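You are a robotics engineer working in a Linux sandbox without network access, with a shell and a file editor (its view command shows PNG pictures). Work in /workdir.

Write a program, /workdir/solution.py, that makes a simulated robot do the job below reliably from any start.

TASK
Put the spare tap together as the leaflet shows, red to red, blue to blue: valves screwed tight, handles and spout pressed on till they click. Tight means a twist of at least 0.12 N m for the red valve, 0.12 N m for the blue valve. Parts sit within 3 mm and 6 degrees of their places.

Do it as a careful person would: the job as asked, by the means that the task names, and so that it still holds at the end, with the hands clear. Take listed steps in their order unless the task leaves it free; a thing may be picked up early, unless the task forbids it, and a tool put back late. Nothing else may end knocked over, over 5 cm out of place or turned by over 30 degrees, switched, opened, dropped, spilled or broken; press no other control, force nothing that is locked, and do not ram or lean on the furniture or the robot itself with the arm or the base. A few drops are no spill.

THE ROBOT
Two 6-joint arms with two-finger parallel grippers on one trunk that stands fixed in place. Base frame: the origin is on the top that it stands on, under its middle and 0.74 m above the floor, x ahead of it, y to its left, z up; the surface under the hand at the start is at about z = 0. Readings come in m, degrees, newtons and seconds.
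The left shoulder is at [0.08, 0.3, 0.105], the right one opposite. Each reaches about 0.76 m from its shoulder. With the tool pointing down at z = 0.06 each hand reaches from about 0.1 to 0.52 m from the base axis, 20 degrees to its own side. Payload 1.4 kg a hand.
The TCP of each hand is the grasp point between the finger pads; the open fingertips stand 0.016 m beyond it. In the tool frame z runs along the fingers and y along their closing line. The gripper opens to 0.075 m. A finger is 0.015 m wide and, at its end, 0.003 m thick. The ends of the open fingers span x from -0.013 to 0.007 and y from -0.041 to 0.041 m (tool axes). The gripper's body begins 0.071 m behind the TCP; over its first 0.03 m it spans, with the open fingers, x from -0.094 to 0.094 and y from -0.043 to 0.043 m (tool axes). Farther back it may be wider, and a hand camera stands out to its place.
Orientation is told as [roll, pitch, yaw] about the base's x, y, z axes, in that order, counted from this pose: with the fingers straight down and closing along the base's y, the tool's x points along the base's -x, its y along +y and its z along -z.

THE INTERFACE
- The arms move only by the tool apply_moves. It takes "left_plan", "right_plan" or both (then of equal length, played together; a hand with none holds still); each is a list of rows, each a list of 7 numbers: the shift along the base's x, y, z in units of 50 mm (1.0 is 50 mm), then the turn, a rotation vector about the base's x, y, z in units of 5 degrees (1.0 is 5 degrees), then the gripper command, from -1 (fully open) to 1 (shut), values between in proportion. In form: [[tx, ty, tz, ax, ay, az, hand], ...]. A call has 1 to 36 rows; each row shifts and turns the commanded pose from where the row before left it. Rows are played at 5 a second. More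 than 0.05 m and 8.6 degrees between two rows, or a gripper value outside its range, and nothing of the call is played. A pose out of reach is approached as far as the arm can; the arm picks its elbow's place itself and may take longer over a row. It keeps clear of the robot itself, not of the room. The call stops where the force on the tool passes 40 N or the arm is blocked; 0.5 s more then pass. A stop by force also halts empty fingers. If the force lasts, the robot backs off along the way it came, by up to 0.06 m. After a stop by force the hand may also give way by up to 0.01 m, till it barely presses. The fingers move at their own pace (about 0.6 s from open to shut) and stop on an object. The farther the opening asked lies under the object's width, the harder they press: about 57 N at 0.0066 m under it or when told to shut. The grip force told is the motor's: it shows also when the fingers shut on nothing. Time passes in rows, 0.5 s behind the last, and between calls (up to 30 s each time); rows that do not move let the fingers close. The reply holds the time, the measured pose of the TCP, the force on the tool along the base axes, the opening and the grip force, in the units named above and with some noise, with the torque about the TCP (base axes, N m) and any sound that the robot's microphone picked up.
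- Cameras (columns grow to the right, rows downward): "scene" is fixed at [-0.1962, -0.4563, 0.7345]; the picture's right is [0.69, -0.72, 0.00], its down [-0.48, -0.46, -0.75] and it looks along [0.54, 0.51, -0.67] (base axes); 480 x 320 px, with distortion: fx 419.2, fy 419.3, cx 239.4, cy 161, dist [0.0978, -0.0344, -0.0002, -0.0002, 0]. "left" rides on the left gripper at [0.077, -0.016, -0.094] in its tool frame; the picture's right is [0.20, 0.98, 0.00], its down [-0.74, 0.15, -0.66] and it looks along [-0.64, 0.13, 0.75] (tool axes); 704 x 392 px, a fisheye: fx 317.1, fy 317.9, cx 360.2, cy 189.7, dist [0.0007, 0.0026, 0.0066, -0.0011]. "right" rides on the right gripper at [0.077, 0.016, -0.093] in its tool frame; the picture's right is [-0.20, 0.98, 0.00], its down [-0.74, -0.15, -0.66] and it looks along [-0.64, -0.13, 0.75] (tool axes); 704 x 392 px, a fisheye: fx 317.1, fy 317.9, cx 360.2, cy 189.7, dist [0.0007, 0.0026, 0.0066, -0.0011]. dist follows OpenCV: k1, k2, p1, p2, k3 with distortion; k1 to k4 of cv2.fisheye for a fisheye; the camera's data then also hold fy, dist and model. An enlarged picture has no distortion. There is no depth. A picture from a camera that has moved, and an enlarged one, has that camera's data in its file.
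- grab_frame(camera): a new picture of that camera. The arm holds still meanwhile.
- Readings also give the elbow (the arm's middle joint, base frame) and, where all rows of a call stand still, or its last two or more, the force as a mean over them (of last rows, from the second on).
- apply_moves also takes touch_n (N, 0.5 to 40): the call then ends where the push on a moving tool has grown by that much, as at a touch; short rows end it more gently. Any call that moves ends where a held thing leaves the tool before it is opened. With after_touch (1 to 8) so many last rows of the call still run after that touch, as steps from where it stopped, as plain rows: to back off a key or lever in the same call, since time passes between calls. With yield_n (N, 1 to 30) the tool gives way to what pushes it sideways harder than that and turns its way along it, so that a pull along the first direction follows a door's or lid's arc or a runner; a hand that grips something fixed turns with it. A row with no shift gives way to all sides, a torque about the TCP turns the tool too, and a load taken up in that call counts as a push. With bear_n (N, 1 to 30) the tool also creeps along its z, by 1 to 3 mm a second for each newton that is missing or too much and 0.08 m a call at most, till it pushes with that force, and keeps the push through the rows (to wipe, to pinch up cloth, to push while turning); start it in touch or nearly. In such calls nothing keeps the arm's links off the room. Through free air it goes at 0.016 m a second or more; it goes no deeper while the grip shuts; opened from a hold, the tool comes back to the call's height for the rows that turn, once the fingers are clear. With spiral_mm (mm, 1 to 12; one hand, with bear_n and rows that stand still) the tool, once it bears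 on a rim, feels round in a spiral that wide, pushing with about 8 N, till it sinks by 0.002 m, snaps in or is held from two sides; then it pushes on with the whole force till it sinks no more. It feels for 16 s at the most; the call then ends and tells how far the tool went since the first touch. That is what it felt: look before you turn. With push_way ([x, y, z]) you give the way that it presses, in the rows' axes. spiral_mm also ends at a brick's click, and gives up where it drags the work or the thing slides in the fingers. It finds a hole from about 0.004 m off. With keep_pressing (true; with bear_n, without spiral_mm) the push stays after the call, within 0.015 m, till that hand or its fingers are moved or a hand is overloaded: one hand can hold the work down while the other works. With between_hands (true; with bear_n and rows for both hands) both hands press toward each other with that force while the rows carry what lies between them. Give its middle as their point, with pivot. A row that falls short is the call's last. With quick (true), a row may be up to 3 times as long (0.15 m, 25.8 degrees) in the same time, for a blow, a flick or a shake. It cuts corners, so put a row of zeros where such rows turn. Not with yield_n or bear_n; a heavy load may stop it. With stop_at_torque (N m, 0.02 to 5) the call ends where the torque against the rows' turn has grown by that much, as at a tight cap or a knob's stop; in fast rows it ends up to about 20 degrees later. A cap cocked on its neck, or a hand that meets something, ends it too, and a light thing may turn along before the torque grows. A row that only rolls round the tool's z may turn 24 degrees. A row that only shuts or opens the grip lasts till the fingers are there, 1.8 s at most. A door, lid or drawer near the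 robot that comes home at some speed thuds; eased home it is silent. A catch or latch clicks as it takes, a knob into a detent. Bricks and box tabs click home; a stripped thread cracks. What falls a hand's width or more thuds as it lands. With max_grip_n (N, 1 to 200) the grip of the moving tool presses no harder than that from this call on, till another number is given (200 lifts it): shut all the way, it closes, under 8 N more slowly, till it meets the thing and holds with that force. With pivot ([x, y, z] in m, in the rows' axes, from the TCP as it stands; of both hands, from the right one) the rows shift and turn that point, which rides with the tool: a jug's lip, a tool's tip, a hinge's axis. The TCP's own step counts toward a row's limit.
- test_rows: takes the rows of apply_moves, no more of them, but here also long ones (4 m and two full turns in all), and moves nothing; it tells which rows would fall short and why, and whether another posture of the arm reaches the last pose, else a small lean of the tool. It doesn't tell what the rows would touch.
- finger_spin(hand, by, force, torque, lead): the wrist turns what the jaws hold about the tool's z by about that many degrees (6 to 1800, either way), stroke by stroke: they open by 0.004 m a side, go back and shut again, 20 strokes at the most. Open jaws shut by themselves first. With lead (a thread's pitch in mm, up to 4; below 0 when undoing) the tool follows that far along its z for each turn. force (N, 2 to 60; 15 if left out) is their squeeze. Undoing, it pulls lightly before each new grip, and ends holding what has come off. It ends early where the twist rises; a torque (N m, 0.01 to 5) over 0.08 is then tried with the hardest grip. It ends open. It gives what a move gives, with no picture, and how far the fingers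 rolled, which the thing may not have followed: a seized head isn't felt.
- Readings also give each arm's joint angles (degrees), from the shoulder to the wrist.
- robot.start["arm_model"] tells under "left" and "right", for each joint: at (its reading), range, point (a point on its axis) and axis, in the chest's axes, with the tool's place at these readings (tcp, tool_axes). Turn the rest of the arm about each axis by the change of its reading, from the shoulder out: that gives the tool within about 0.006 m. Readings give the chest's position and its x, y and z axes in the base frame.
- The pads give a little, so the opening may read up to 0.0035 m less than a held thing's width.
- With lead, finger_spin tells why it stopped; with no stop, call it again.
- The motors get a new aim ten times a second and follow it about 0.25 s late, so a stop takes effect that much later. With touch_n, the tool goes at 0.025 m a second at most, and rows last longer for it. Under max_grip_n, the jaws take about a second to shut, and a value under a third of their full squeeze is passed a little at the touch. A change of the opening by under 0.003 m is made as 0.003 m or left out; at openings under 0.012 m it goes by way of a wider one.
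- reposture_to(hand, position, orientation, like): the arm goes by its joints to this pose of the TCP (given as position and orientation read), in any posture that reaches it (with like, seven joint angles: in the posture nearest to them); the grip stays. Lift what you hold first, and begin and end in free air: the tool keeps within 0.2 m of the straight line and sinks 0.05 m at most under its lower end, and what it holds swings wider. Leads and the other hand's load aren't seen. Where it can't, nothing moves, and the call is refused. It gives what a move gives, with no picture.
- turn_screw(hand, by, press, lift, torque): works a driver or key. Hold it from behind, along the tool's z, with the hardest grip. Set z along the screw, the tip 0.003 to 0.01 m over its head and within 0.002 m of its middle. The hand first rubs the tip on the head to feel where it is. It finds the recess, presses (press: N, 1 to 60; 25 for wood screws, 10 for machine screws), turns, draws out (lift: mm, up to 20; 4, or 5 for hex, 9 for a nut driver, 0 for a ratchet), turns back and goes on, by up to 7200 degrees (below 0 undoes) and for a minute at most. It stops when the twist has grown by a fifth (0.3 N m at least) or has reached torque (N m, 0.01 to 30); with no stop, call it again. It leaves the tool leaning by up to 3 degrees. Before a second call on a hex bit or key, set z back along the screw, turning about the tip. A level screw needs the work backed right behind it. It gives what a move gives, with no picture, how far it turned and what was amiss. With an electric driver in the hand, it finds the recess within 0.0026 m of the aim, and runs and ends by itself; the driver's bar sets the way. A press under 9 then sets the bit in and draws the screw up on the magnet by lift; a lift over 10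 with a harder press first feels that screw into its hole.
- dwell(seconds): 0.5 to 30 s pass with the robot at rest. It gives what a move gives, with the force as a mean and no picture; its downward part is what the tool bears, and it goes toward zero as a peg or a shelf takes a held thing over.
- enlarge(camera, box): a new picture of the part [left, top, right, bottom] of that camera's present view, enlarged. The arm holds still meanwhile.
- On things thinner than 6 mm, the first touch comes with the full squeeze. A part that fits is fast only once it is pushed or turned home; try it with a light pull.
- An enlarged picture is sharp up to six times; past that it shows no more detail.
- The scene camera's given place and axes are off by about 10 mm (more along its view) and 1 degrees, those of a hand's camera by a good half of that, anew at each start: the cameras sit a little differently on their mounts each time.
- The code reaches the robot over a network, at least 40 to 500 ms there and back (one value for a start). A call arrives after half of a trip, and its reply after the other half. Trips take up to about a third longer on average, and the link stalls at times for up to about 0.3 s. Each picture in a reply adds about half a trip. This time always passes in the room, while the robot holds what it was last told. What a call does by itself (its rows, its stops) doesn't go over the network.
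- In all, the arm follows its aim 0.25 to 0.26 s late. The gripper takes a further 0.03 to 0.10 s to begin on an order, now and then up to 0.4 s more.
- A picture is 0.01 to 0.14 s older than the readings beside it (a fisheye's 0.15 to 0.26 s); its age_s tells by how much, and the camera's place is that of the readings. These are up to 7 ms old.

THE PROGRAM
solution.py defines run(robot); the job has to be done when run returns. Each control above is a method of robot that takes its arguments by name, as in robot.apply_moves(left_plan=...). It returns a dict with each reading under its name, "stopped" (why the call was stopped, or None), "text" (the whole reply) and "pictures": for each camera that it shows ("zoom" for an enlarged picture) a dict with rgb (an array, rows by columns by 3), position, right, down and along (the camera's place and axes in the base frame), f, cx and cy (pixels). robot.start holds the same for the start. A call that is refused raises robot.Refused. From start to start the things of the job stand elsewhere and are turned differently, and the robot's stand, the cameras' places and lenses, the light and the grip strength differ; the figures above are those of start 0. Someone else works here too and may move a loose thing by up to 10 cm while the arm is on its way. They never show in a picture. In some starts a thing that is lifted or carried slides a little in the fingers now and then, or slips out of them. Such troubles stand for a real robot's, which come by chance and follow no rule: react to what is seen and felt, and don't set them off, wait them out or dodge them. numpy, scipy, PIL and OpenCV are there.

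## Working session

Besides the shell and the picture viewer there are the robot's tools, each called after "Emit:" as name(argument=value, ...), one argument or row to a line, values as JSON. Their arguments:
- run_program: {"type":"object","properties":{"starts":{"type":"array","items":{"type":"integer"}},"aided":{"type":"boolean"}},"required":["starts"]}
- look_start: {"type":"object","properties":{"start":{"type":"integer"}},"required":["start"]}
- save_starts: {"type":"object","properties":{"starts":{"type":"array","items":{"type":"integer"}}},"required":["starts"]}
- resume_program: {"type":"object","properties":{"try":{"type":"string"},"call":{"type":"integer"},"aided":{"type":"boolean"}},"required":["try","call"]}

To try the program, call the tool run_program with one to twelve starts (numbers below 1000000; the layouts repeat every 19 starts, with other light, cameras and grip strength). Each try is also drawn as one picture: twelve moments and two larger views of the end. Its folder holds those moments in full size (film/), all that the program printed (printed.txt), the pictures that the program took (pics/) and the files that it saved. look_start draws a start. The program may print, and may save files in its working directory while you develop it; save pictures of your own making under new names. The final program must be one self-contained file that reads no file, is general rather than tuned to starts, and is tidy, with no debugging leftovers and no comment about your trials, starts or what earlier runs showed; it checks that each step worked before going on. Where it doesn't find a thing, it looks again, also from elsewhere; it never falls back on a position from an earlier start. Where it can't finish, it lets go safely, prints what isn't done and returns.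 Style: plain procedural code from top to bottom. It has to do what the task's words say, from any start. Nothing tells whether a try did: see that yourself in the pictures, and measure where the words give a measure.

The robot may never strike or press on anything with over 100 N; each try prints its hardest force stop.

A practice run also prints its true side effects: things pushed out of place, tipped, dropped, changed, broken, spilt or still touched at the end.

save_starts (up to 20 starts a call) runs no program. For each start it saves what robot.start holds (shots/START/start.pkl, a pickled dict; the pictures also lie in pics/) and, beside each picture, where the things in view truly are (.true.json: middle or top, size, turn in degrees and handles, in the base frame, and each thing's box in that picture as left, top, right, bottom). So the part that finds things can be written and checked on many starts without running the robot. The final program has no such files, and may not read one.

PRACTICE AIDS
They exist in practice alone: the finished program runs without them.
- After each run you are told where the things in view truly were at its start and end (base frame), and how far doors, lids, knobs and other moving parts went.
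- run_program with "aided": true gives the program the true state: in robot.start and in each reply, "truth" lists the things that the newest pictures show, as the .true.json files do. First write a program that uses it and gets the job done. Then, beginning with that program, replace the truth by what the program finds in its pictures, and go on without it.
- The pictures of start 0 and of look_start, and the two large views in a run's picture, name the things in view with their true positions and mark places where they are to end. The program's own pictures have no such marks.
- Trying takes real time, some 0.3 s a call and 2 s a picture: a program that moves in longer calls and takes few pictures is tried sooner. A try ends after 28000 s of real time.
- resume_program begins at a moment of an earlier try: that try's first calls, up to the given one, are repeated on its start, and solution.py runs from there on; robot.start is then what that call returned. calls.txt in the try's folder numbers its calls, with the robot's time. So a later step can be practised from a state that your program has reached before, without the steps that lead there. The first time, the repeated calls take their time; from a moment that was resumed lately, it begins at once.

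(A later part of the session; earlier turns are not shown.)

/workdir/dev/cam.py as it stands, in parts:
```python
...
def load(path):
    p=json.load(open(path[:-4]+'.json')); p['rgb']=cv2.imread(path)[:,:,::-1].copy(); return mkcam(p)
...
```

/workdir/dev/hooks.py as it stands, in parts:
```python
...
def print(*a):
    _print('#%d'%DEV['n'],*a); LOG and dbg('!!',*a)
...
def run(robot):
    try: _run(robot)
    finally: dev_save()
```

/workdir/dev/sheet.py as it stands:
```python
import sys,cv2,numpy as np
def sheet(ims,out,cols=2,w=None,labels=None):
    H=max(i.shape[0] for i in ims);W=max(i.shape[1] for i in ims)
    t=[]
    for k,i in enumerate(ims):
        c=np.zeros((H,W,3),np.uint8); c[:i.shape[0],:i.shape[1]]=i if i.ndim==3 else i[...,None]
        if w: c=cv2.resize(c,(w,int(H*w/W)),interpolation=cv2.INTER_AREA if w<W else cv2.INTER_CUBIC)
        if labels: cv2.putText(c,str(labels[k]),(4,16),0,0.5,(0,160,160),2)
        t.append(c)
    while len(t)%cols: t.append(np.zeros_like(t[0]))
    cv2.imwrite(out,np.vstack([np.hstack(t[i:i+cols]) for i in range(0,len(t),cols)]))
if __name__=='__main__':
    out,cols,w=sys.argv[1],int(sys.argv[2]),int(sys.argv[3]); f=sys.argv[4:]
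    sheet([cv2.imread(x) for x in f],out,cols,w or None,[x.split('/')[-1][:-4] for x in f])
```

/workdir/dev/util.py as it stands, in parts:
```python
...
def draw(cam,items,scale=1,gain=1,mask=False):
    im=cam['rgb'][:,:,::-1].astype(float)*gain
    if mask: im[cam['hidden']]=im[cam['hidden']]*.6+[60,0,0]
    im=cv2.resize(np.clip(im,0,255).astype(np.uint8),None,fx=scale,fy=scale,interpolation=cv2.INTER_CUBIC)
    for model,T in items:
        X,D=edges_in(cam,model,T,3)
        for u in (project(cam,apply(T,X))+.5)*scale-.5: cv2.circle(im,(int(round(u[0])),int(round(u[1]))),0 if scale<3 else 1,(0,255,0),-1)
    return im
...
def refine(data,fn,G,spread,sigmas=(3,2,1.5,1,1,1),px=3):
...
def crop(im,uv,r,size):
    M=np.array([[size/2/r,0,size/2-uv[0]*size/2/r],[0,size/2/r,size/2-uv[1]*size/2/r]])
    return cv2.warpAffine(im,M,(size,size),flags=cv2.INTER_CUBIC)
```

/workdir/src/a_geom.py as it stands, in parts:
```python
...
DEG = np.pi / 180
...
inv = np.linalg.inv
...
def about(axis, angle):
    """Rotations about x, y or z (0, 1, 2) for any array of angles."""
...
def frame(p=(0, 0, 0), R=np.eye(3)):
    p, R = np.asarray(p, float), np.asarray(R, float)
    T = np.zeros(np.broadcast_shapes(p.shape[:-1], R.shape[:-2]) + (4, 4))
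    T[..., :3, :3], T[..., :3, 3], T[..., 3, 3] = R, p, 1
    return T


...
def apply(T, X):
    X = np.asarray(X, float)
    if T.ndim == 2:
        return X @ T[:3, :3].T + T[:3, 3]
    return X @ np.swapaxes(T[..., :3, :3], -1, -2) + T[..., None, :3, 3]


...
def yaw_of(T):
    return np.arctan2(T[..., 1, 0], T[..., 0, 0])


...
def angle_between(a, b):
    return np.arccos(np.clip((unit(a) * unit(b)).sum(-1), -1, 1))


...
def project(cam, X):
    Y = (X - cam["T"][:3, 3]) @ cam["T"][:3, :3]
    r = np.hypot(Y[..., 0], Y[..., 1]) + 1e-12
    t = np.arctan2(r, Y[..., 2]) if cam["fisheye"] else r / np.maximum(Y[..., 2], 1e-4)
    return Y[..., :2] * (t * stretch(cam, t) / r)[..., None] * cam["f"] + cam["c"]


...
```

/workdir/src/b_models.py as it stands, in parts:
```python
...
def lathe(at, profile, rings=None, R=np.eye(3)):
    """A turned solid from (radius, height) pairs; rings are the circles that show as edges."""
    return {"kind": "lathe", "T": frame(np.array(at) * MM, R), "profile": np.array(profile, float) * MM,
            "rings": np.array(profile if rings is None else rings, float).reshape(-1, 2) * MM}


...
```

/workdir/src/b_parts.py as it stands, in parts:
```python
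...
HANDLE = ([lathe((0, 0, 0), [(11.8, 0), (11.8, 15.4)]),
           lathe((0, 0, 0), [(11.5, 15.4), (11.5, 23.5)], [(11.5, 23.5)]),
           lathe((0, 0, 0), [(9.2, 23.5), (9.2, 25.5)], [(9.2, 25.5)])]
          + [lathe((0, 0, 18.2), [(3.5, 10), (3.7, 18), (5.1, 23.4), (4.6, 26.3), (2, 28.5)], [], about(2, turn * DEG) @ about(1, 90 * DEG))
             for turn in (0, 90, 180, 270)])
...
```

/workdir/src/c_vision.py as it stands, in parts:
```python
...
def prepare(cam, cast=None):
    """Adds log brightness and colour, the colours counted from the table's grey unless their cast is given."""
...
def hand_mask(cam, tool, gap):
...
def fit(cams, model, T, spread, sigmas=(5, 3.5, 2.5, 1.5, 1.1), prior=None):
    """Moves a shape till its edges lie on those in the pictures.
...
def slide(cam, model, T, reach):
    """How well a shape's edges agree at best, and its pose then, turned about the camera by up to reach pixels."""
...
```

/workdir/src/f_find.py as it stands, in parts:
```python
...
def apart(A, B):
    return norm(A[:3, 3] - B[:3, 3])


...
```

View /workdir/v/s.png

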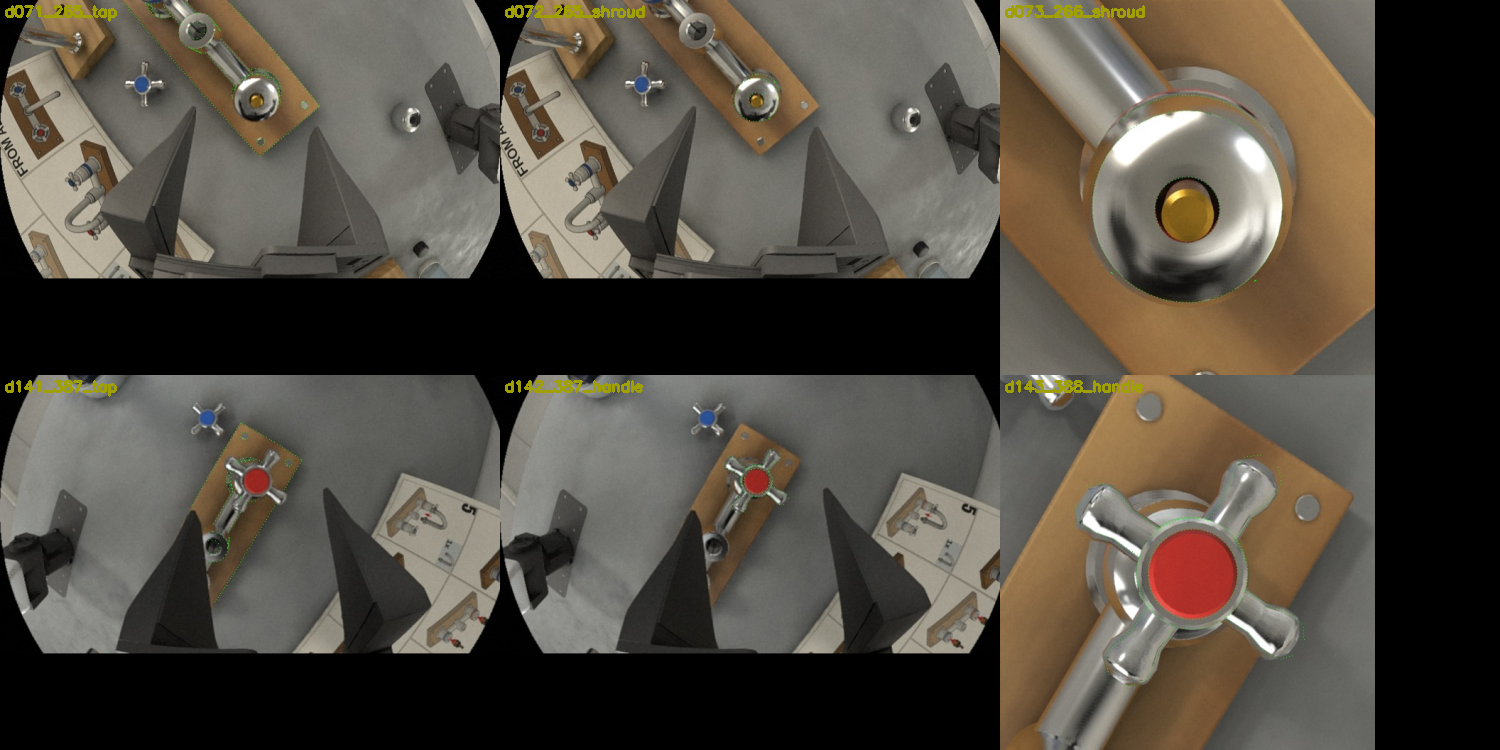

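```bash
cd /workdir && cat dev/env.py dev/util.py; sed -n 205,250p runs/017_start8/log.txt | cut -c1-220; python3 - <<'E'
import cv2,glob
f=glob.glob('/workdir/runs/017_start8/d143*')[0]
im=cv2.imread(f); cv2.imwrite('/workdir/v/s.png',cv2.resize(im,None,fx=2,fy=2,interpolation=cv2.INTER_CUBIC))
E
```

```text
import glob
for f in sorted(glob.glob('/workdir/src/*.py'))+['/workdir/dev/util.py']: exec(compile(open(f).read(),f,'exec'))
import pickle,glob,sys,time,json
sys.path.insert(0,'/workdir/dev')
from sheet import sheet
np.set_printoptions(precision=2,suppress=True,linewidth=200)
def show(*a): pass
dbg=print
SC=np.array([1e3]*3+[1/DEG]*3)
def draw(cam,items,scale=1,gain=1,mask=False):
    im=cam['rgb'][:,:,::-1].astype(float)*gain
    if mask: im[cam['hidden']]=im[cam['hidden']]*.6+[60,0,0]
    im=cv2.resize(np.clip(im,0,255).astype(np.uint8),None,fx=scale,fy=scale,interpolation=cv2.INTER_CUBIC)
    for model,T in items:
        X,D=edges_in(cam,model,T,3)
        for u in (project(cam,apply(T,X))+.5)*scale-.5: cv2.circle(im,(int(round(u[0])),int(round(u[1]))),0 if scale<3 else 1,(0,255,0),-1)
    return im
def read_tool(r,h): return frame(r[h+'_position'],Rotation.from_euler('xyz',r[h+'_orientation'],degrees=True).as_matrix()@DOWN)
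def views(path):
    out=[]; hist={h:[] for h in HANDS}
    for n,k,r in pickle.load(open(path+'/log.pkl','rb')):
        if 'left_position' in r:
            R=r
            for h in HANDS: hist[h].append(inverse(h,read_tool(r,h)))
        if n in('grab_frame','enlarge') and k['camera']!='scene':
            h=k['camera']; c=prepare(camera_of(list(r['pictures'].values())[0])); c.update(hand=h,tool=read_tool(R,h),gap=R[h+'_finger_gap'],hist=list(hist[h]),truth=r.get('truth')); out.append(c)
    return out
def refine(data,fn,G,spread,sigmas=(3,2,1.5,1,1,1),px=3):
    G=dict(G); G0=dict(G); keys=list(spread); groups=[]
    for d in data:
        if not any(d['g'] is g for g in groups): groups.append(d['g'])
    N=len(keys)+6*len(groups)
    for sigma in sigmas:
      for it in range(2):
        H=np.zeros((N,N)); b=np.zeros(N); q=[]
        for d in data:
            c=d['c']; T=d['g']['T']; o=len(keys)+6*[g is d['g'] for g in groups].index(True)
            eye=apply(inv(T),c['T'][:3,3]); step=px*d.get('k',1)*norm(eye)/c['f'][0]; m=fn(G)
            X,D=outline(m,eye,step); ok=shows(c,project(c,apply(T,X)))&in_sight(m,X,eye)
            uv,n=with_normals(c,T,X[ok],D[ok]); e,w=nearest_edges(c,uv,n,sigma*d.get('k',1)); q.append(w.mean())
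            J=np.zeros((len(uv),N))
            for i,k in enumerate(keys):
                X2,_=outline(fn({**G,k:G[k]+1e-4}),eye,step)
                if len(X2)==len(X): J[:,i]=((project(c,apply(T,X2[ok]))-uv)*n).sum(1)/1e-4
            J[:,o:o+6]=(((project(c,apply(T@NUDGES,X[ok]))-uv)*n).sum(-1)/1e-5).T
            w=w*d.get('w',1)/(sigma*d.get('k',1))**2; H+=J.T@(J*w[:,None]); b+=J.T@(w*e)
        P=1/np.r_[[spread[k] for k in keys],np.concatenate([g['spread'] for g in groups])]**2
        x0=np.r_[[G[k]-G0[k] for k in keys],np.concatenate([untwist(inv(g['T0'])@g['T']) for g in groups])]
        x=np.linalg.solve(H+np.diag(P),b-P*x0)
        for i,k in enumerate(keys): G[k]+=x[i]
        for j,g in enumerate(groups): g['T']=g['T']@twist(x[len(keys)+6*j:][:6])
    sd=np.sqrt(np.diag(np.linalg.inv(H+np.diag(P))))
    print('quality',np.round(np.mean(q),2),'dict('+', '.join(f'{k}={G[k]:.2f}' for k in G)+')'); print('unsure',{k:round(float(sd[i]),2) for i,k in enumerate(keys) if sd[i]>.25})
    return G
SURVEYS={int(d.split('start')[1]):d for d in sorted(glob.glob('/workdir/runs/008_*')+glob.glob('/workdir/runs/009_*')+glob.glob('/workdir/runs/010_*'))}
def truths(path):
    out=[]
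    for n,k,r in pickle.load(open(path+'/log.pkl','rb')):
        for t in r.get('truth') or []:
            if not any(o['name']==t['name'] and norm(np.subtract(o['centre'],t['centre']))<.01 for o in out): out.append(t)
    return out
def offline(path,n=8):
    L=pickle.load(open(path+'/log.pkl','rb')); st=L[0][2]
    job={'arms':{h:dict(hand=h,errors=USUAL_ERRORS.copy(),sightings=[],mount=inv(read_tool(st,h))@camera_of(st['pictures'][h])['T']) for h in HANDS}}
    cams=views(path)[:n]
    for c in cams:
        c['q']=c['hist'][-1]; c['slack']=np.clip((c['hist'][-1]-c['hist'][-2])/(.3*DEG),-1,1)
    for h in HANDS:
        a=job['arms'][h]; a['mount']=camera_mount(h,[{**c,'T':a['mount']} for c in cams if c['hand']==h])
    for c in cams: aim_camera(job,c)
    return job,cams
def survey(s):
    job,cams,tr=pickle.load(open(f'/workdir/v/survey{s}.pkl','rb'))
    for c in cams: aim_camera(job,prepare(c))
    return job,cams,tr
def crop(im,uv,r,size):
    M=np.array([[size/2/r,0,size/2-uv[0]*size/2/r],[0,size/2/r,size/2-uv[1]*size/2/r]])
    return cv2.warpAffine(im,M,(size,size),flags=cv2.INTER_CUBIC)
== mark red_handle call 330 t 536.8
   d115 fit tap q=0.77 n=216 moved [ 3.7 -1.9  2.3 -0.2 -0.2  0.2]
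   d116 fit handle q=0.56 n=133 moved [ 2.3  0.3 -3.6 -0.  -0.2  1. ]
   d117 fit handle q=0.32 n=503 moved [-0.1  0.3 -4.5 -0.6  0.5 -0.4]
   d118 fit handle q=0.65 n=108 moved [-0.7 -0.7  0.9 -0.7  0.6  0.9]
red handle {'opening': 0.056, 'width': 0.026, 'cost': 0.08163265306122448, 'seats': True, 'score': 1.9069945197264078, 'hand': 'right', 'to_seat': True} [-0.17  0.   -0.98] [ 0.29 -0.04  0.11]
   d119 fit handle q=0.48 n=167 moved [ 6.9  5.4  2.8 -0.6  0.2  0.1]
   d120 fit handle q=0.32 n=568 moved [-3.  -2.3  4.2  0.5  0.4  1.2]
   d121 fit handle q=0.48 n=185 moved [ 2.1  3.4 -2.6  0.2 -0.3 -0.9]
   d122 fit handle q=0.30 n=595 moved [-2.8 -2.4  3.5  0.2  0.1 -0.1]
gap 0.0435 0.026 [-0.3  1.6  2. ]
!! red handle: the fingers missed the red handle
   d123 fit handle q=0.53 n=120 moved [-3.4 -4.  -4.6  1.  -1.5 -2.3]
   d124 fit handle q=0.29 n=543 moved [ 0.3  0.4 -0.8  0.9  0.1 -2.4]
red handle {'opening': 0.056, 'width': 0.026, 'cost': 0.08163265306122448, 'seats': True, 'score': 1.9069945197264078, 'hand': 'right', 'to_seat': True} [-0.17  0.   -0.98] [ 0.29 -0.04  0.11]
   d125 fit handle q=0.49 n=175 moved [-1.6 -1.1  9.5  0.2 -0.8  0.3]
   d126 fit handle q=0.36 n=562 moved [-1.  -0.6  2.5  0.4 -0.4 -0.3]
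   d127 fit handle q=0.47 n=186 moved [ 1.1 -0.2 -2.4 -0.1  0.3 -0.9]
   d128 fit handle q=0.35 n=575 moved [-0.7 -0.2  1.6 -0.4  0.3  0.3]
gap 0.0259 0.026 [-0.9 -0.8  0.5]
   d129 fit handle q=0.48 n=138 moved [-1.3  0.1 -1.  -0.3 -0.1 -1.1]
   d130 fit handle q=0.43 n=479 moved [-0.4  0.4  0.9 -0.2 -0.   0.8]
   d131 fit tap q=0.70 n=357 moved [ 0.1  0.8 -0.5  0.1  0.5  0.1]
   d132 fit handle q=0.55 n=136 moved [-0.3 -0.5 -0.7 -0.  -1.3  3.1]
   d133 fit handle q=0.45 n=466 moved [ 0.2  0.4  0.7  0.1  1.4 -0.8]
miss [-3.22  1.25 13.06  0.07 -0.18  2.22]
   d134 fit tap q=0.70 n=408 moved [ 0.8 -0.  -0.1  0.1  0.3 -0.1]
   d135 fit handle q=0.56 n=137 moved [ 0.3 -0.5 -1.   0.  -0.8  1.9]
   d136 fit handle q=0.49 n=471 moved [-0.3  0.4  1.  -0.1  0.6  0. ]
miss [-0.84  0.11 -0.42 -0.28 -0.06  2.32]
   d137 fit tap q=0.70 n=418 moved [ 0.6  0.  -0.   0.1  0.3 -0.1]
   d138 fit handle q=0.57 n=135 moved [ 0.1 -0.5 -0.9  0.2 -1.2 -0.1]
   d139 fit handle q=0.48 n=471 moved [-0.   0.5  0.9 -0.2  1.3 -0.3]
miss [ 0.46 -0.3  -0.32  0.17 -0.09 -0.6 ]
== mark lined_red_handle call 380 t 607.1
   #381 right {'bear_n': 4} F [-1.0, 0.2, 0.5] gap 0.0258 | 
   at [-1.85 -1.21  4.06  0.03  0.3  -0.6 ]
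   at [-1.85 -1.21  4.06  0.03  0.3  -0.6 ]
   #382 right {'bear_n': 14} F [-1.2, -0.1, 14.4] gap 0.0258 | 
   #383 right {'bear_n': 20} F [-2.0, -1.4, 18.2] gap 0.0258 | heard: snap
   at [-1.86 -1.6   0.39  0.62 -0.23 -0.67]
== mark on_red_handle call 385 t 623.0
   d140 fit tap q=0.70 n=253 moved [-0.3  0.1  0.3  0.2 -0.3  0. ]
   d141 fit tap q=0.70 n=252 moved [-0.2  0.1  0.3  0.2 -0.3  0. ]
   d142 fit handle q=0.65 n=127 moved [ 1.3  1.2  7.2  2.2 -0.8 -3.6]
   d143 fit handle q=0.46 n=478 moved [ 1.   0.3 -2.3  1.1 -0.7 -0.4]
```

View /workdir/v/s.png

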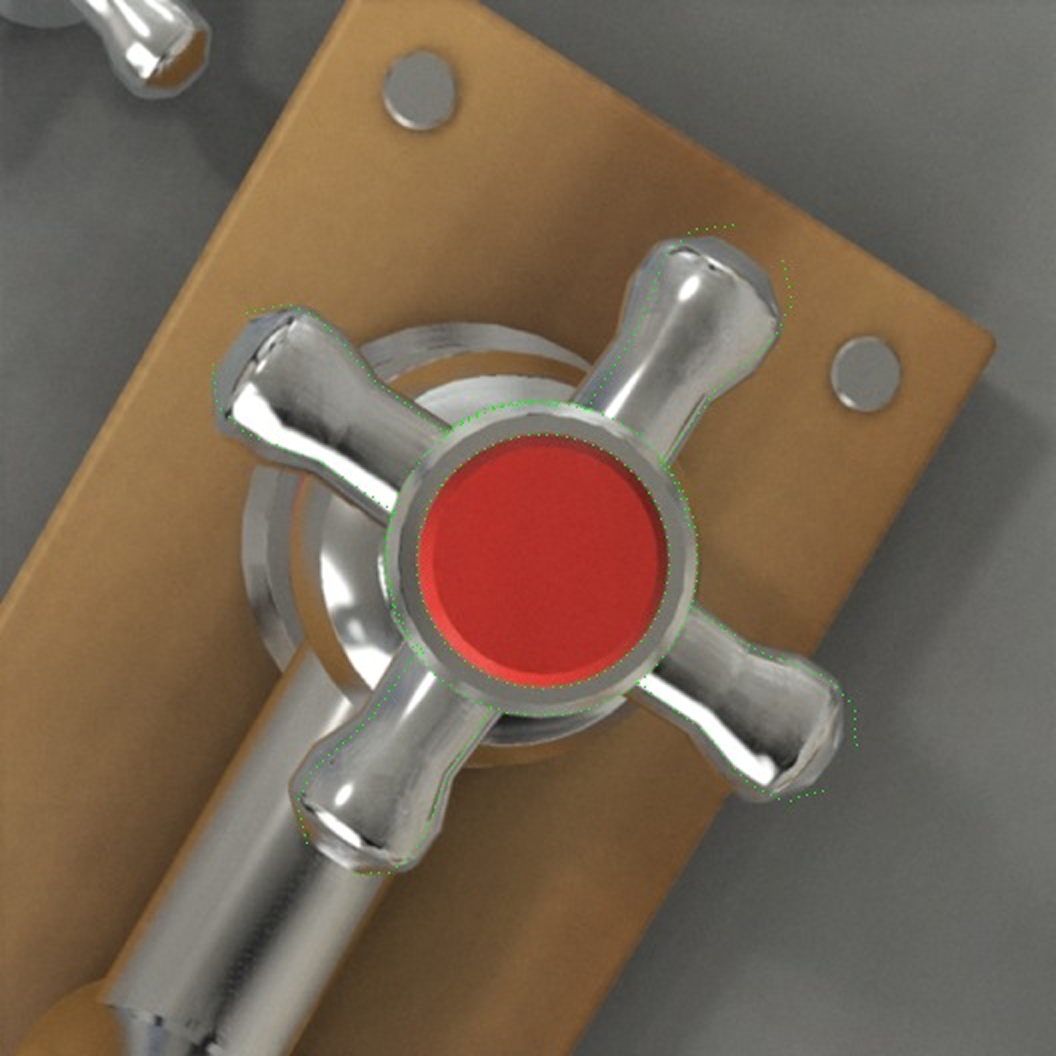

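```bash
cd /workdir && ls runs | tr '\n' ' '; cat dev/t21.py; python3 - <<'E'
import json,glob
seen={}
for f in glob.glob('/workdir/shots/*/pics/*scene*.true.json')[:3]:
    d=json.load(open(f)); d=d if isinstance(d,list) else d.get('things',d)
    for t in d:
        if t['name'] not in seen: seen[t['name']]=1; print({k:v for k,v in t.items() if k!='box'})
E
```

```text
002_start1 003_start1 004_start1 005_start1 006_start1 008_start0 008_start3 008_start4 009_start10 009_start5 009_start7 009_start8 010_start1 010_start11 010_start12 010_start13 010_start14 010_start15 010_start16 010_start17 010_start18 010_start2 010_start6 010_start9 011_start7 012_start7 013_start7 014_start7 015_start7 016_start7 017_start7 017_start8 exec(open('/workdir/dev/env.py').read())
job,fits=pickle.load(open('runs/011_start7/dev.pkl','rb'))
for f in fits:
    c=f['cam']; prepare(c,c['cast']); c['hidden']=c['blind']|hand_mask(c,c['tool'],c['gap'])
ims=[]
def sm(g): return [lathe((0,0,0),[(g['r0'],0),(g['ra'],g['za']),(g['r1'],g['z1']),(g['hr'],g['h'])],[(g['r0'],0),(g['r1'],g['z1']),(g['hr'],g['h'])])]
def hm(g):
    m=[lathe((0,0,0),[(g['r0'],0),(g['r0'],g['z0'])],[(g['r0'],0),(g['r0'],g['z0'])]),
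       lathe((0,0,0),[(g['r2'],g['z0']),(g['r2'],g['z2'])],[(g['r2'],g['z2'])]),
       lathe((0,0,0),[(g['r3'],g['z2']),(g['r3'],g['h'])],[(g['r3'],g['h'])])]
    for k in range(4):
        m.append(lathe((0,0,g['az']),[(g['a0'],10),(g['a1'],g['l1']),(g['a2'],g['l2']),(g['a3'],g['l3']),(g['a4'],28.5)],[],about(2,k*90*DEG)@about(1,90*DEG)))
    return m
for name,fn,G,fix in(('shroud',sm,dict(r0=19.5,ra=19,za=14,r1=16.2,z1=24.4,hr=5.4,h=26.7),{'r0':.05,'h':.3}),
   ('handle',hm,dict(r0=11.5,z0=14.5,r2=11,z2=24,r3=8.7,h=25.8,az=19,a0=3.8,a1=4,l1=17,a2=5.7,l2=23,a3=4.5,l3=26.3,a4=2),{'h':.3})):
    data=[]
    for f in fits:
        if f['name']==name and not f['cam']['fisheye']:
            c=f['cam']; T=on_table(f['T']); 
            T=fit([c],fn(G),slide(c,fn(G),T,16)[1],[.004]*3+[1*DEG]*2+[3*DEG],(9,7,5,3))[0]
            T0=frame(T[:3,3],about(2,yaw_of(T)))
            data.append(dict(c=c,g=dict(T=T,T0=T0,spread=np.r_[[.006]*3,[.7*DEG]*2,3*DEG])))
    sp={k:1.5 for k in G}; sp.update(fix)
    G=refine(data,fn,G,sp,(4,3,2,1.5,1.5))
    for d in data: print(d['g']['T'][:3,3]*1e3)
    ims+=[draw(d['c'],[(fn(G),d['g']['T'])]) for d in data]
def spm(g):
    return [lathe((0, 0, 0), [(g['sr'], -g['sl']), (g['sr'], 0)], [(g['sr'], -g['sl'])]),
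            lathe((0, 0, 0), [(g['cr'], 0), (g['cr'], g['ch']),(g['c2'],g['h2'])]),
            lathe((0, 0, 0), [(g['t'], g['h2']), (g['t'], g['z'])], []),
            bow((g['R'], 0, g['z']), g['R'], g['t']),
            lathe((2 * g['R'], 0, 0), [(g['t'], g['a1']), (g['t'], g['z'])], []),
            lathe((2 * g['R'], 0, 0), [(g['ar'], g['a0']), (g['ar'], g['a1'])])]
G=dict(sr=7,sl=21,cr=14,ch=6,c2=11.5,h2=8.5,t=9,z=82,R=50,ar=10.8,a0=62,a1=77); data=[]
for f in fits:
    if f['name']=='spout' and not f['cam']['fisheye']:
        c=f['cam']; c['screen']=[]; T=f['T']; data.append(dict(c=c,g=dict(T=T,T0=T,spread=np.r_[[.008]*3,[1*DEG]*2,3*DEG])))
sp={k:2 for k in G}; sp['sr']=sp['sl']=.01; sp['R']=.1
G=refine(data,spm,G,sp,(8,6,5,4,3,2,1.5,1.2,1.2))
for d in data: print(d['g']['T'][:3,3]*1e3,d['g']['T'][:3,2])
ims+=[draw(d['c'],[(spm(G),d['g']['T'])]) for d in data]
sheet(ims,'v/s.png',3)
{'name': 'valve shroud', 'centre': [0.192, 0.127, 0.014], 'size': [0.039, 0.039, 0.027], 'yaw': 67.0, 'tilt': 0, 'foot_top_z': [0.0, 0.027]}
{'name': 'red valve', 'centre': [0.187, -0.737, 0.011], 'size': [0.027, 0.027, 0.062], 'yaw': -68.0, 'tilt': 100, 'foot_top_z': [-0.007, 0.03]}
{'name': 'red cross handle', 'centre': [0.1, 0.119, 0.014], 'size': [0.057, 0.057, 0.027], 'yaw': -46.0, 'tilt': 0, 'foot_top_z': [0.0, 0.027]}
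{'name': 'blue valve', 'centre': [0.421, -0.242, 0.013], 'size': [0.027, 0.027, 0.062], 'yaw': -97.0, 'tilt': 93, 'foot_top_z': [-0.002, 0.028]}
{'name': 'blue cross handle', 'centre': [0.355, 0.08, 0.014], 'size': [0.057, 0.057, 0.027], 'yaw': -10.0, 'tilt': 0, 'foot_top_z': [0.0, 0.027]}
{'name': 'swan spout', 'centre': [0.291, -0.357, 0.025], 'size': [0.028, 0.125, 0.166], 'yaw': -34.0, 'tilt': 101, 'foot_top_z': [-0.014, 0.065]}
{'name': 'filter spout', 'centre': [0.387, 0.348, 0.085], 'size': [0.018, 0.085, 0.159], 'yaw': -30.0, 'tilt': 3, 'foot_top_z': [0.004, 0.167]}
{'name': 'hose connector', 'centre': [0.32, 0.38, 0.036], 'size': [0.019, 0.019, 0.05], 'yaw': -90.0, 'tilt': 0, 'foot_top_z': [0.011, 0.061]}
{'name': 'spout holder', 'centre': [0.36, 0.38, 0.013], 'size': [0.07, 0.15, 0.025], 'yaw': -90.0, 'tilt': 0, 'foot_top_z': [0.0, 0.025]}
{'name': 'valve holder', 'centre': [0.236, -0.415, 0.1], 'size': [0.2, 0.08, 0.027], 'yaw': 10.0, 'tilt': 105, 'foot_top_z': [0.0, 0.2]}
{'name': 'flow knob', 'centre': [0.23, 0.38, 0.011], 'size': [0.028, 0.028, 0.021], 'yaw': -90.0, 'tilt': 0, 'foot_top_z': [0.0, 0.021]}
{'name': 'tap leaflet', 'centre': [0.574, -0.103, 0.133], 'size': [0.42, 0.193, 0.265], 'yaw': -90.0, 'tilt': 0, 'foot_top_z': [0.0, 0.265]}
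{'name': 'filter housing', 'centre': [0.425, 0.485, 0.051], 'size': [0.056, 0.056, 0.102], 'yaw': -90.0, 'tilt': 0, 'foot_top_z': [0.0, 0.102]}
```

```bash
cd /workdir && cat >> dev/util.py <<'E'
def fits_of(run):
    job,fits=pickle.load(open(f'/workdir/runs/{run}/dev.pkl','rb'))
    for f in fits:
        c=f['cam']; prepare(c,c['cast']); c['hidden']=c['blind']|hand_mask(c,c['tool'],c['gap']); f['run']=run
    return job,fits
E
cat > dev/t22.py <<'E'
exec(open('/workdir/dev/env.py').read())
ims=[];data=[]
def hm(g):
    m=[lathe((0,0,0),[(g['r0'],0),(g['r0'],g['z0'])],[(g['r0'],0),(g['r0'],g['z0'])]),
       lathe((0,0,0),[(g['r2'],g['z0']),(g['r2'],g['z2'])],[(g['r2'],g['z2'])]),
       lathe((0,0,0),[(g['r3'],g['z2']),(g['r3'],g['h'])],[(g['r3'],g['z3'])])]
    for k in range(4):
        m.append(lathe((0,0,g['az']),[(g['a0'],10),(g['a1'],g['l1']),(g['a2'],g['l2']),(g['a3'],g['l3']),(g['a4'],g['l4'])],[],about(2,k*90*DEG)@about(1,90*DEG)))
    return m
G=dict(r0=12,z0=15.4,r2=12,z2=23.5,r3=9.7,z3=25,h=26.5,az=18.2,a0=4,a1=4.1,l1=18.5,a2=5.7,l2=24,a3=5.2,l3=26.5,a4=2.5,l4=28.5)
for run in('016_start7','017_start8'):
    job,F=fits_of(run)
    for p,f in zip(F,F[1:]):
        if f['name']=='handle' and not f['cam']['fisheye']:
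            c=f['cam']; T=f['T']; 
            print(run,f['k'],round(f['q'],2),T[:3,3]*1e3,c['gap'],np.round(angle_between(c['T'][:3,3]-T[:3,3],T[:3,2])/DEG),apart(c['T'],T))
            ims.append(draw(c,[(HANDLE,T)]))
            cv2.putText(ims[-1],str(f['k']),(5,30),0,1,(0,255,255),2)
sheet(ims[:24],'v/s.png',6,300)
E
python3 dev/t22.py
```

```text
016_start7 105 0.57 [543.66 323.54  -3.48] 0.075 22.0 0.2104149240506529
016_start7 107 0.14 [546.56 320.94 -13.71] 0.056 38.0 0.19137534903873285
016_start7 109 0.53 [548.46 321.58  -9.48] 0.056 40.0 0.1605859644264253
016_start7 111 0.45 [548.36 321.32  24.5 ] 0.0256 42.0 0.14765306598494934
016_start7 114 0.49 [279.71  62.89 133.1 ] 0.0256 42.0 0.14709697584554535
016_start7 117 0.51 [281.67  61.23 125.13] 0.0256 42.0 0.14720760942878117
017_start8 117 0.32 [118.2  111.66  -8.09] 0.075 4.0 0.2206652238046727
017_start8 120 0.32 [119.23 116.46  -1.08] 0.0559 40.0 0.17054514099339585
017_start8 122 0.3 [118.   116.96  -0.14] 0.0559 41.0 0.15025567732870385
017_start8 124 0.29 [117.43 112.75  -5.57] 0.0746 3.0 0.21926666100582254
017_start8 126 0.36 [116.39 109.81   6.26] 0.0556 38.0 0.15910586550956507
017_start8 128 0.35 [116.92 109.54   5.48] 0.0556 42.0 0.1519301860108171
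017_start8 130 0.43 [115.92 108.39  39.73] 0.0259 45.0 0.1348409926784467
017_start8 133 0.45 [292.44 -42.81 138.34] 0.0259 45.0 0.13461907088468006
017_start8 136 0.49 [295.27 -44.65 125.15] 0.0259 45.0 0.13467438697246134
017_start8 139 0.48 [296.29 -44.8  125.22] 0.0258 45.0 0.134707377772788
017_start8 143 0.46 [296.08 -43.54 112.  ] 0.0748 3.0 0.18982998794190736
017_start8 147 0.45 [296.53 -44.85 111.86] 0.0748 3.0 0.18887097655099097
017_start8 151 0.44 [295.53 -44.72 112.51] 0.0748 5.0 0.18816177768936354
017_start8 155 0.46 [296.2  -44.98 111.71] 0.0748 3.0 0.18880404922073607
017_start8 159 0.39 [296.71 -43.61 103.6 ] 0.0748 3.0 0.1974765219650948
017_start8 163 0.48 [295.1  -44.56 112.63] 0.0748 4.0 0.18746688045212204
017_start8 167 0.44 [294.9  -44.21 112.05] 0.0748 5.0 0.18884060832155986
```

View /workdir/v/s.png

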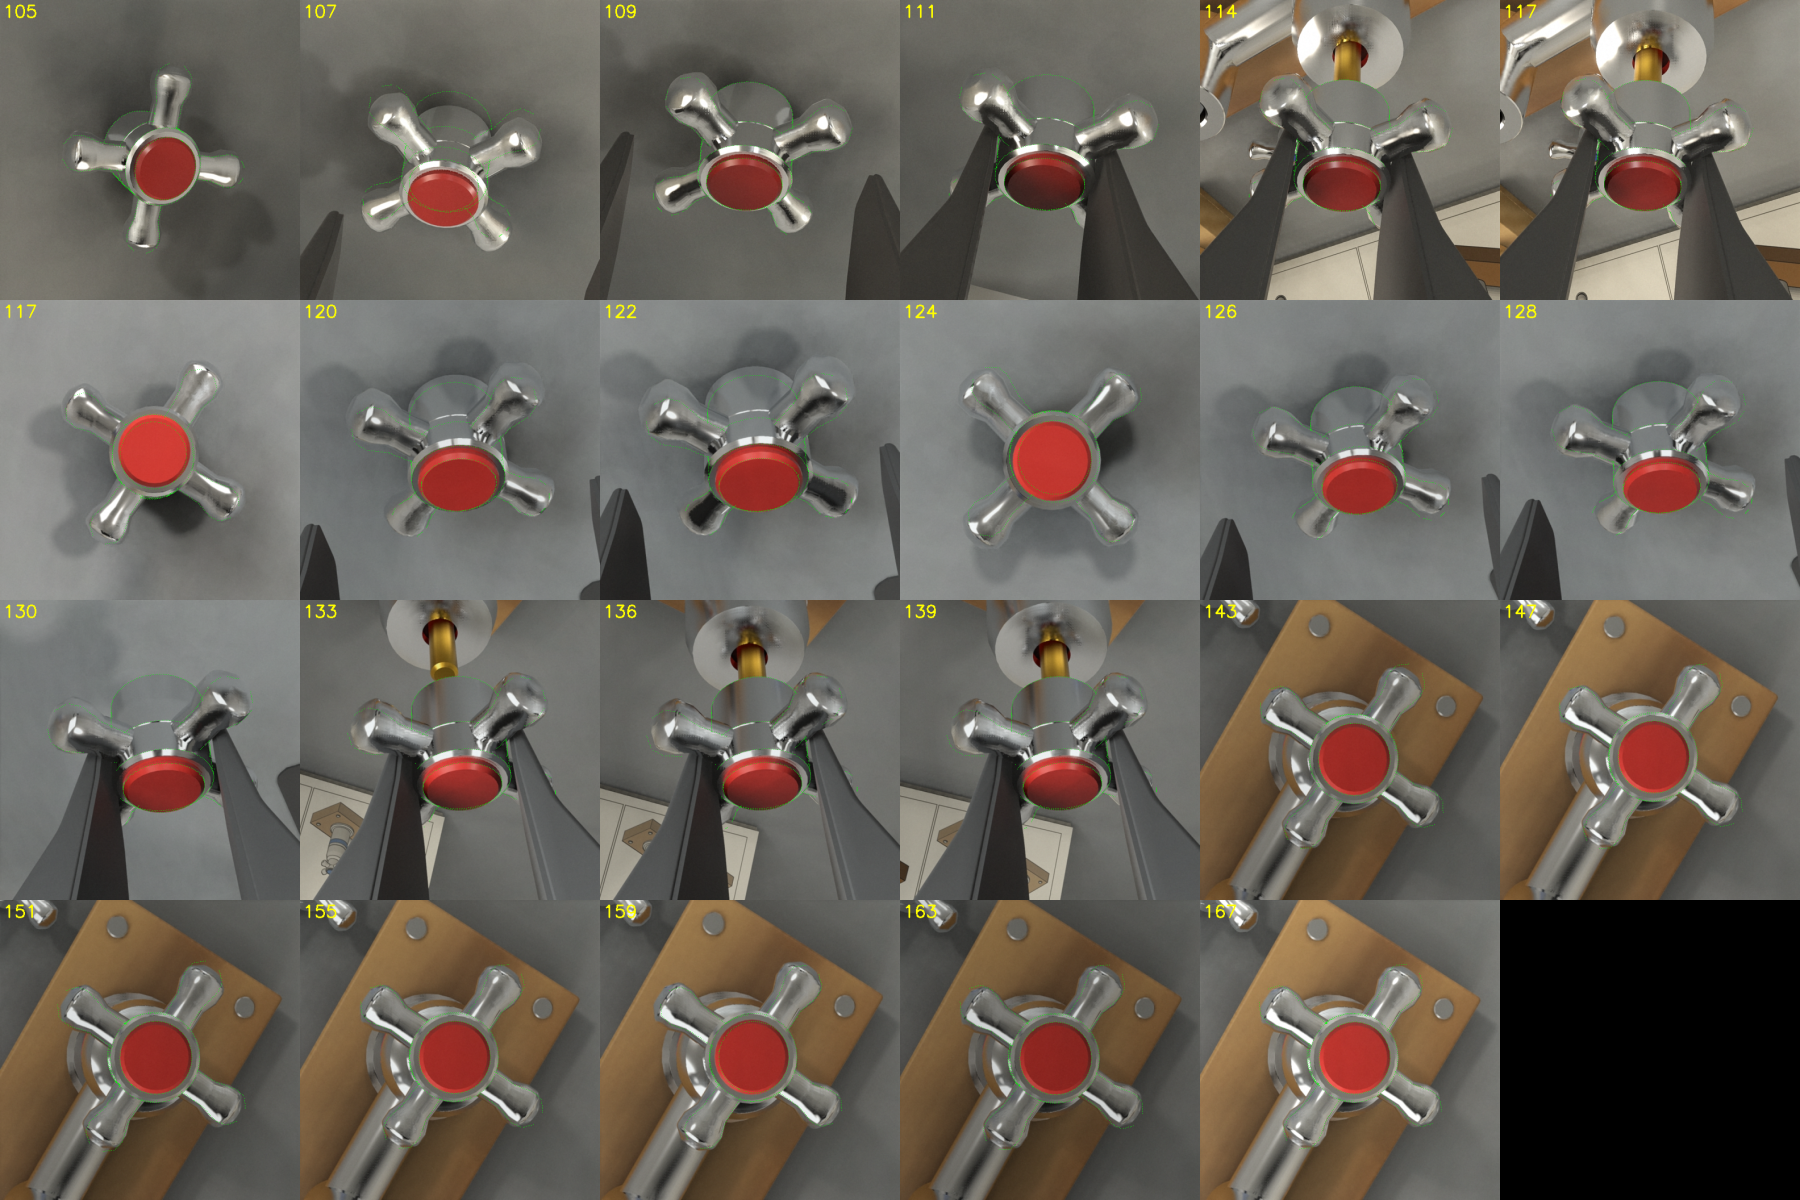

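```bash
cd /workdir && cat > /tmp/a.py <<'E'
exec(open('/workdir/dev/env.py').read())
ims=[]
for run,k in(('016_start7',109),('017_start8',122),('017_start8',136),('017_start8',124)):
    job,F=fits_of(run); f=[f for f in F if f['k']==k][0]; c=f['cam']
    uv=project(c,apply(f['T'],[0,0,.018]))
    ims.append(crop(c['rgb'][:,:,::-1].copy(),uv,150,750))
sheet(ims,'v/s.png',2)
E
python3 /tmp/a.py
```

```text
(no output)
```

View /workdir/v/s.png

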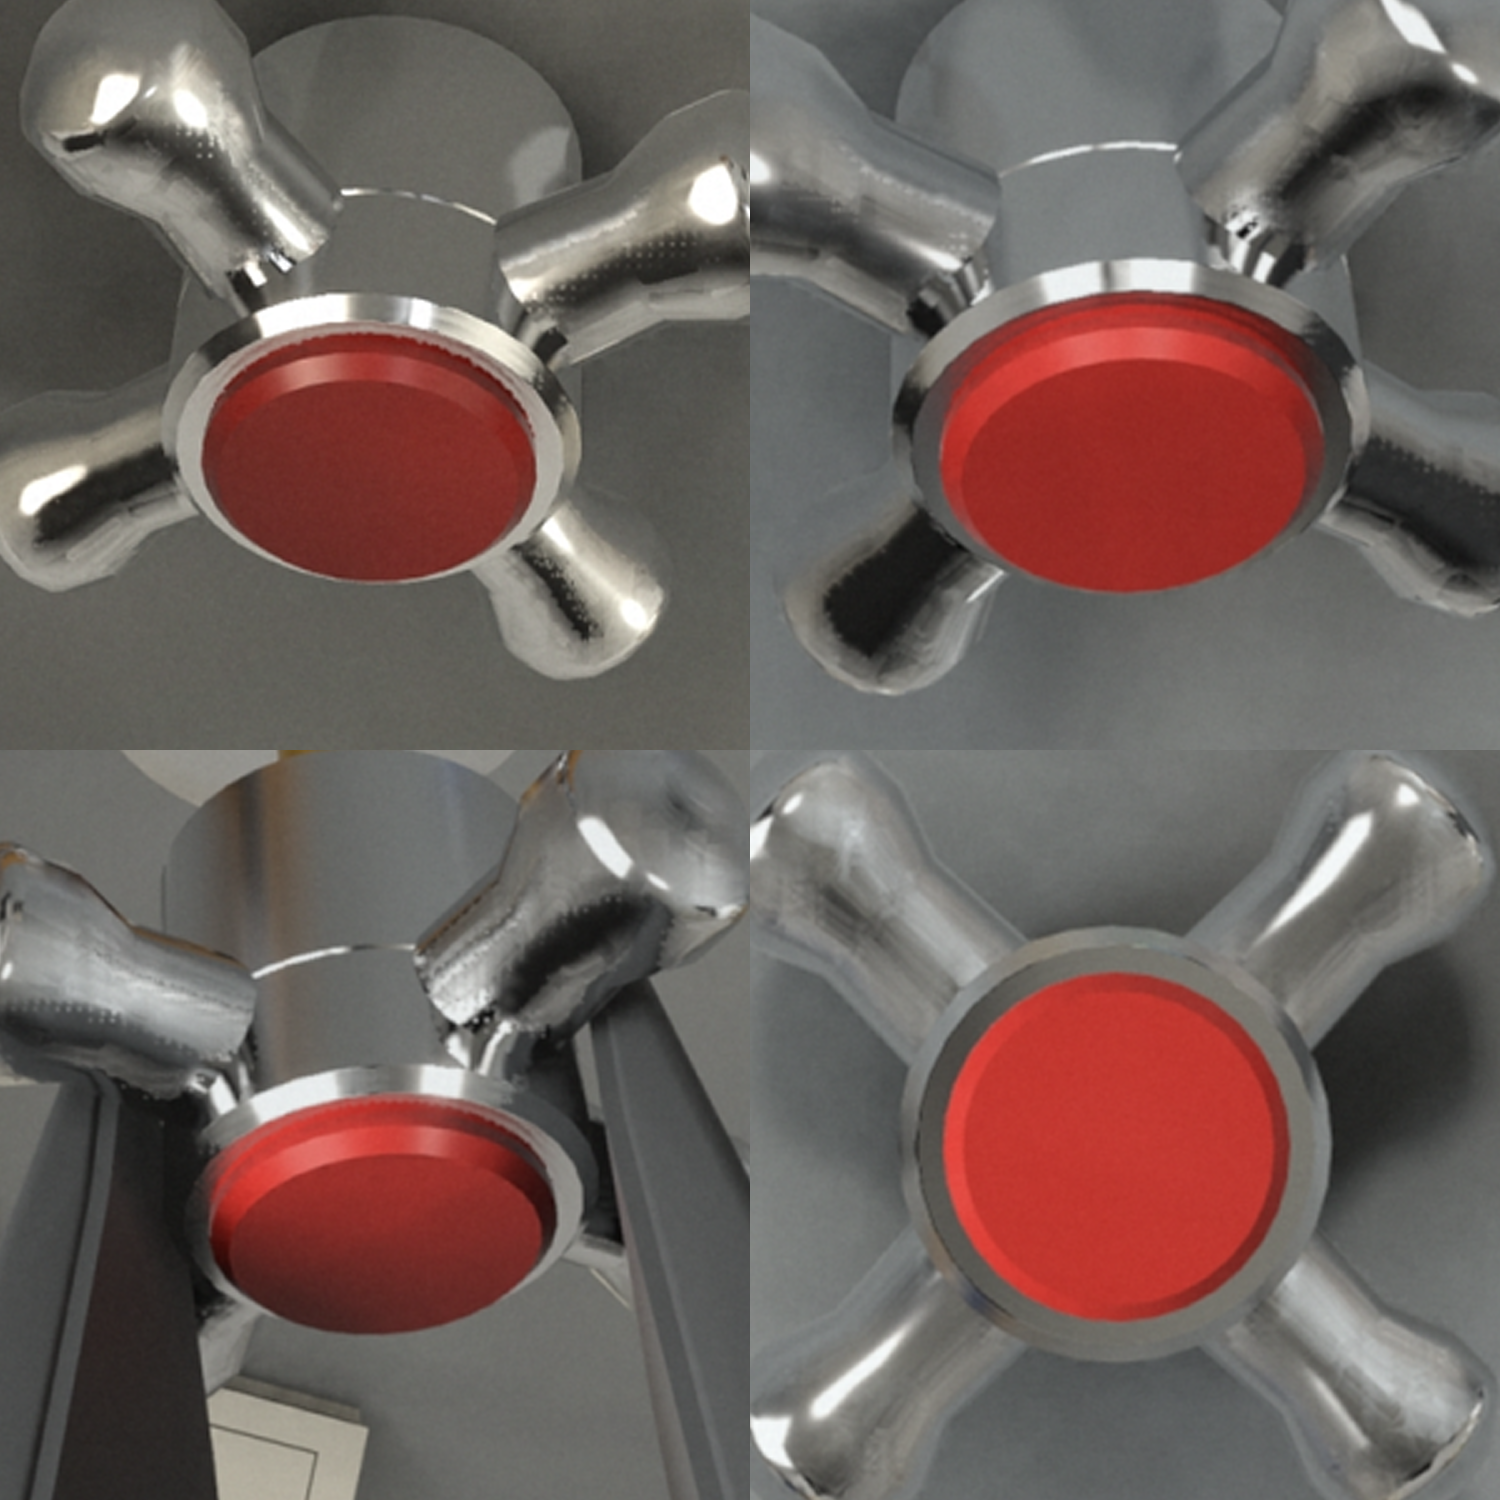

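```bash
cd /workdir && cat > dev/t22.py <<'E'
exec(open('/workdir/dev/env.py').read())
ims=[];data=[]
def hm(g):
    m=[lathe((0,0,0),[(g['r0'],0),(g['r0'],g['z2']),(g['r2'],g['z3'])],[(g['r0'],0),(g['r0'],g['z0']),(g['r0'],g['z2']),(g['r2'],g['z3'])]),
       lathe((0,0,0),[(g['r3'],g['z3']),(g['r3'],g['z4']),(g['r4'],g['h'])],[(g['r3'],g['z3']),(g['r4'],g['h'])])]
    for k in range(4):
        m.append(lathe((0,0,g['az']),[(g['a0'],10),(g['a1'],g['l1']),(g['a2'],g['l2']),(g['a3'],g['l3']),(g['a4'],g['l4'])],[],about(2,k*90*DEG)@about(1,90*DEG)))
    return m
G=dict(r0=12,z0=15.6,r2=11,z2=24,r3=9.7,z3=25,z4=26,r4=8.7,h=27,az=19,a0=4,a1=4.1,l1=18.5,a2=5.7,l2=24,a3=5.2,l3=26.5,a4=2.5,l4=28.5)
for run in('016_start7','017_start8'):
    job,F=fits_of(run)
    for p,f in zip(F,F[1:]):
        if f['name']=='handle' and not f['cam']['fisheye'] and f['k'] not in(107,159):
            c=f['cam']; T=f['T']; ontap=run[2]=='7' and f['k']>140
            T0=frame(T[:3,3],about(2,yaw_of(T)))
            sp=np.r_[[.01]*3,[.6*DEG]*2,5*DEG]
            if ontap: T0[2,3]=p['T0'][2,3]; sp[2]=.001
            T=fit([c],hm(G),slide(c,hm(G),T0,10)[1],sp,(7,5,4,3),prior=T0)[0]
            data.append(dict(c=c,k0=f['k'],g=dict(T=T,T0=T0,spread=sp)))
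sp={k:.7 for k in G}; sp['h']=.1; sp['z4']=sp['l4']=.01
G=refine(data,hm,G,sp,(3,2.5,2,1.5,1.5,1.2))
for d in data:
    print(d['k0'],d['g']['T'][:3,3]*1e3,yaw_of(d['g']['T'])/DEG,(inv(d['c']['tool'])@d['g']['T'])[:3,3]*1e3, fit([d['c']],hm(G),d['g']['T'],d['g']['spread'],(1.1,))[1])
    if d['k0'] in(109,122,136,124,143,105): ims.append(crop(draw(d['c'],[(hm(G),d['g']['T'])],2),2*project(d['c'],apply(d['g']['T'],[0,0,.018])),400,650))
sheet(ims,'v/s.png',3)
E
python3 dev/t22.py
```

```text
quality 0.54 dict(r0=11.98, z0=15.37, r2=10.95, z2=23.74, r3=9.50, z3=24.88, z4=26.00, r4=8.48, h=26.83, az=18.46, a0=4.41, a1=3.87, l1=17.71, a2=5.37, l2=22.83, a3=5.10, l3=26.04, a4=2.15, l4=28.50)
unsure {}
105 [544.35 322.21  -7.56] 61.726229101151986 [-24.42  -5.4   91.35] 0.5593098229623071
109 [549.61 321.98 -10.34] 60.9193500215235 [-2.14 -0.02 42.64] 0.385557334671319
111 [549.7  322.17  22.36] -29.518045861347264 [ 1.85  0.46 31.14] 0.5334368090426915
114 [280.83  61.94 131.94] -88.58407004765145 [ 2.11  0.04 29.73] 0.3950029901204163
117 [283.35  60.2  122.69] -89.47166636427595 [ 1.82  0.4  31.19] 0.5825854855384426
117 [118.29 111.66  -4.65] 36.72614980290005 [-41.56   3.3   85.16] 0.35222591573005774
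120 [117.63 111.89   2.9 ] 39.39330925388486 [ 0.11  0.85 60.55] 0.5081878892763133
122 [116.69 112.25   3.37] 40.32035804623202 [ 5.34  1.61 40.47] 0.5023738928602302
124 [117.49 112.69  -7.97] 33.66271953617559 [-35.55 -13.53 104.68] 0.3241216827598376
126 [116.99 111.69   3.34] 32.57626394847981 [-0.2  -0.11 58.21] 0.5008779050067191
128 [117.61 111.42   2.91] 30.33054493087313 [ 0.92 -0.67 50.18] 0.47756216596478623
130 [116.69 110.14  37.59] 32.17234920151486 [ 2.18 -0.13 30.22] 0.5095289823981709
133 [293.97 -41.75 136.18] 3.632964329921396 [ 2.33 -0.05 30.05] 0.5471649153930224
136 [296.83 -43.64 122.91] 2.016372026311741 [ 2.26 -0.07 30.13] 0.5757916797943029
139 [297.87 -43.84 123.04] -0.48710182374935485 [ 2.28 -0.06 30.12] 0.5770662104534974
143 [295.48 -44.83 106.03] -2.625073543486664 [-24.28  -7.08  81.77] 0.6269131059801252
147 [295.68 -44.52 106.22] -2.679010076614815 [-22.17  -4.76  81.85] 0.6046112793184412
151 [295.73 -44.43 106.43] -2.749266628747049 [-22.67  -5.2   81.27] 0.6050294298007922
155 [295.65 -44.94 106.05] -6.034095492601608 [-22.44  -5.09  81.61] 0.5961977182219046
163 [295.34 -44.3  106.43] -5.790404873019605 [-21.23  -5.09  81.5 ] 0.6008692020342217
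167 [295.17 -44.02 106.21] -2.602679810434142 [-21.37  -5.49  82.56] 0.6133707583265907
```

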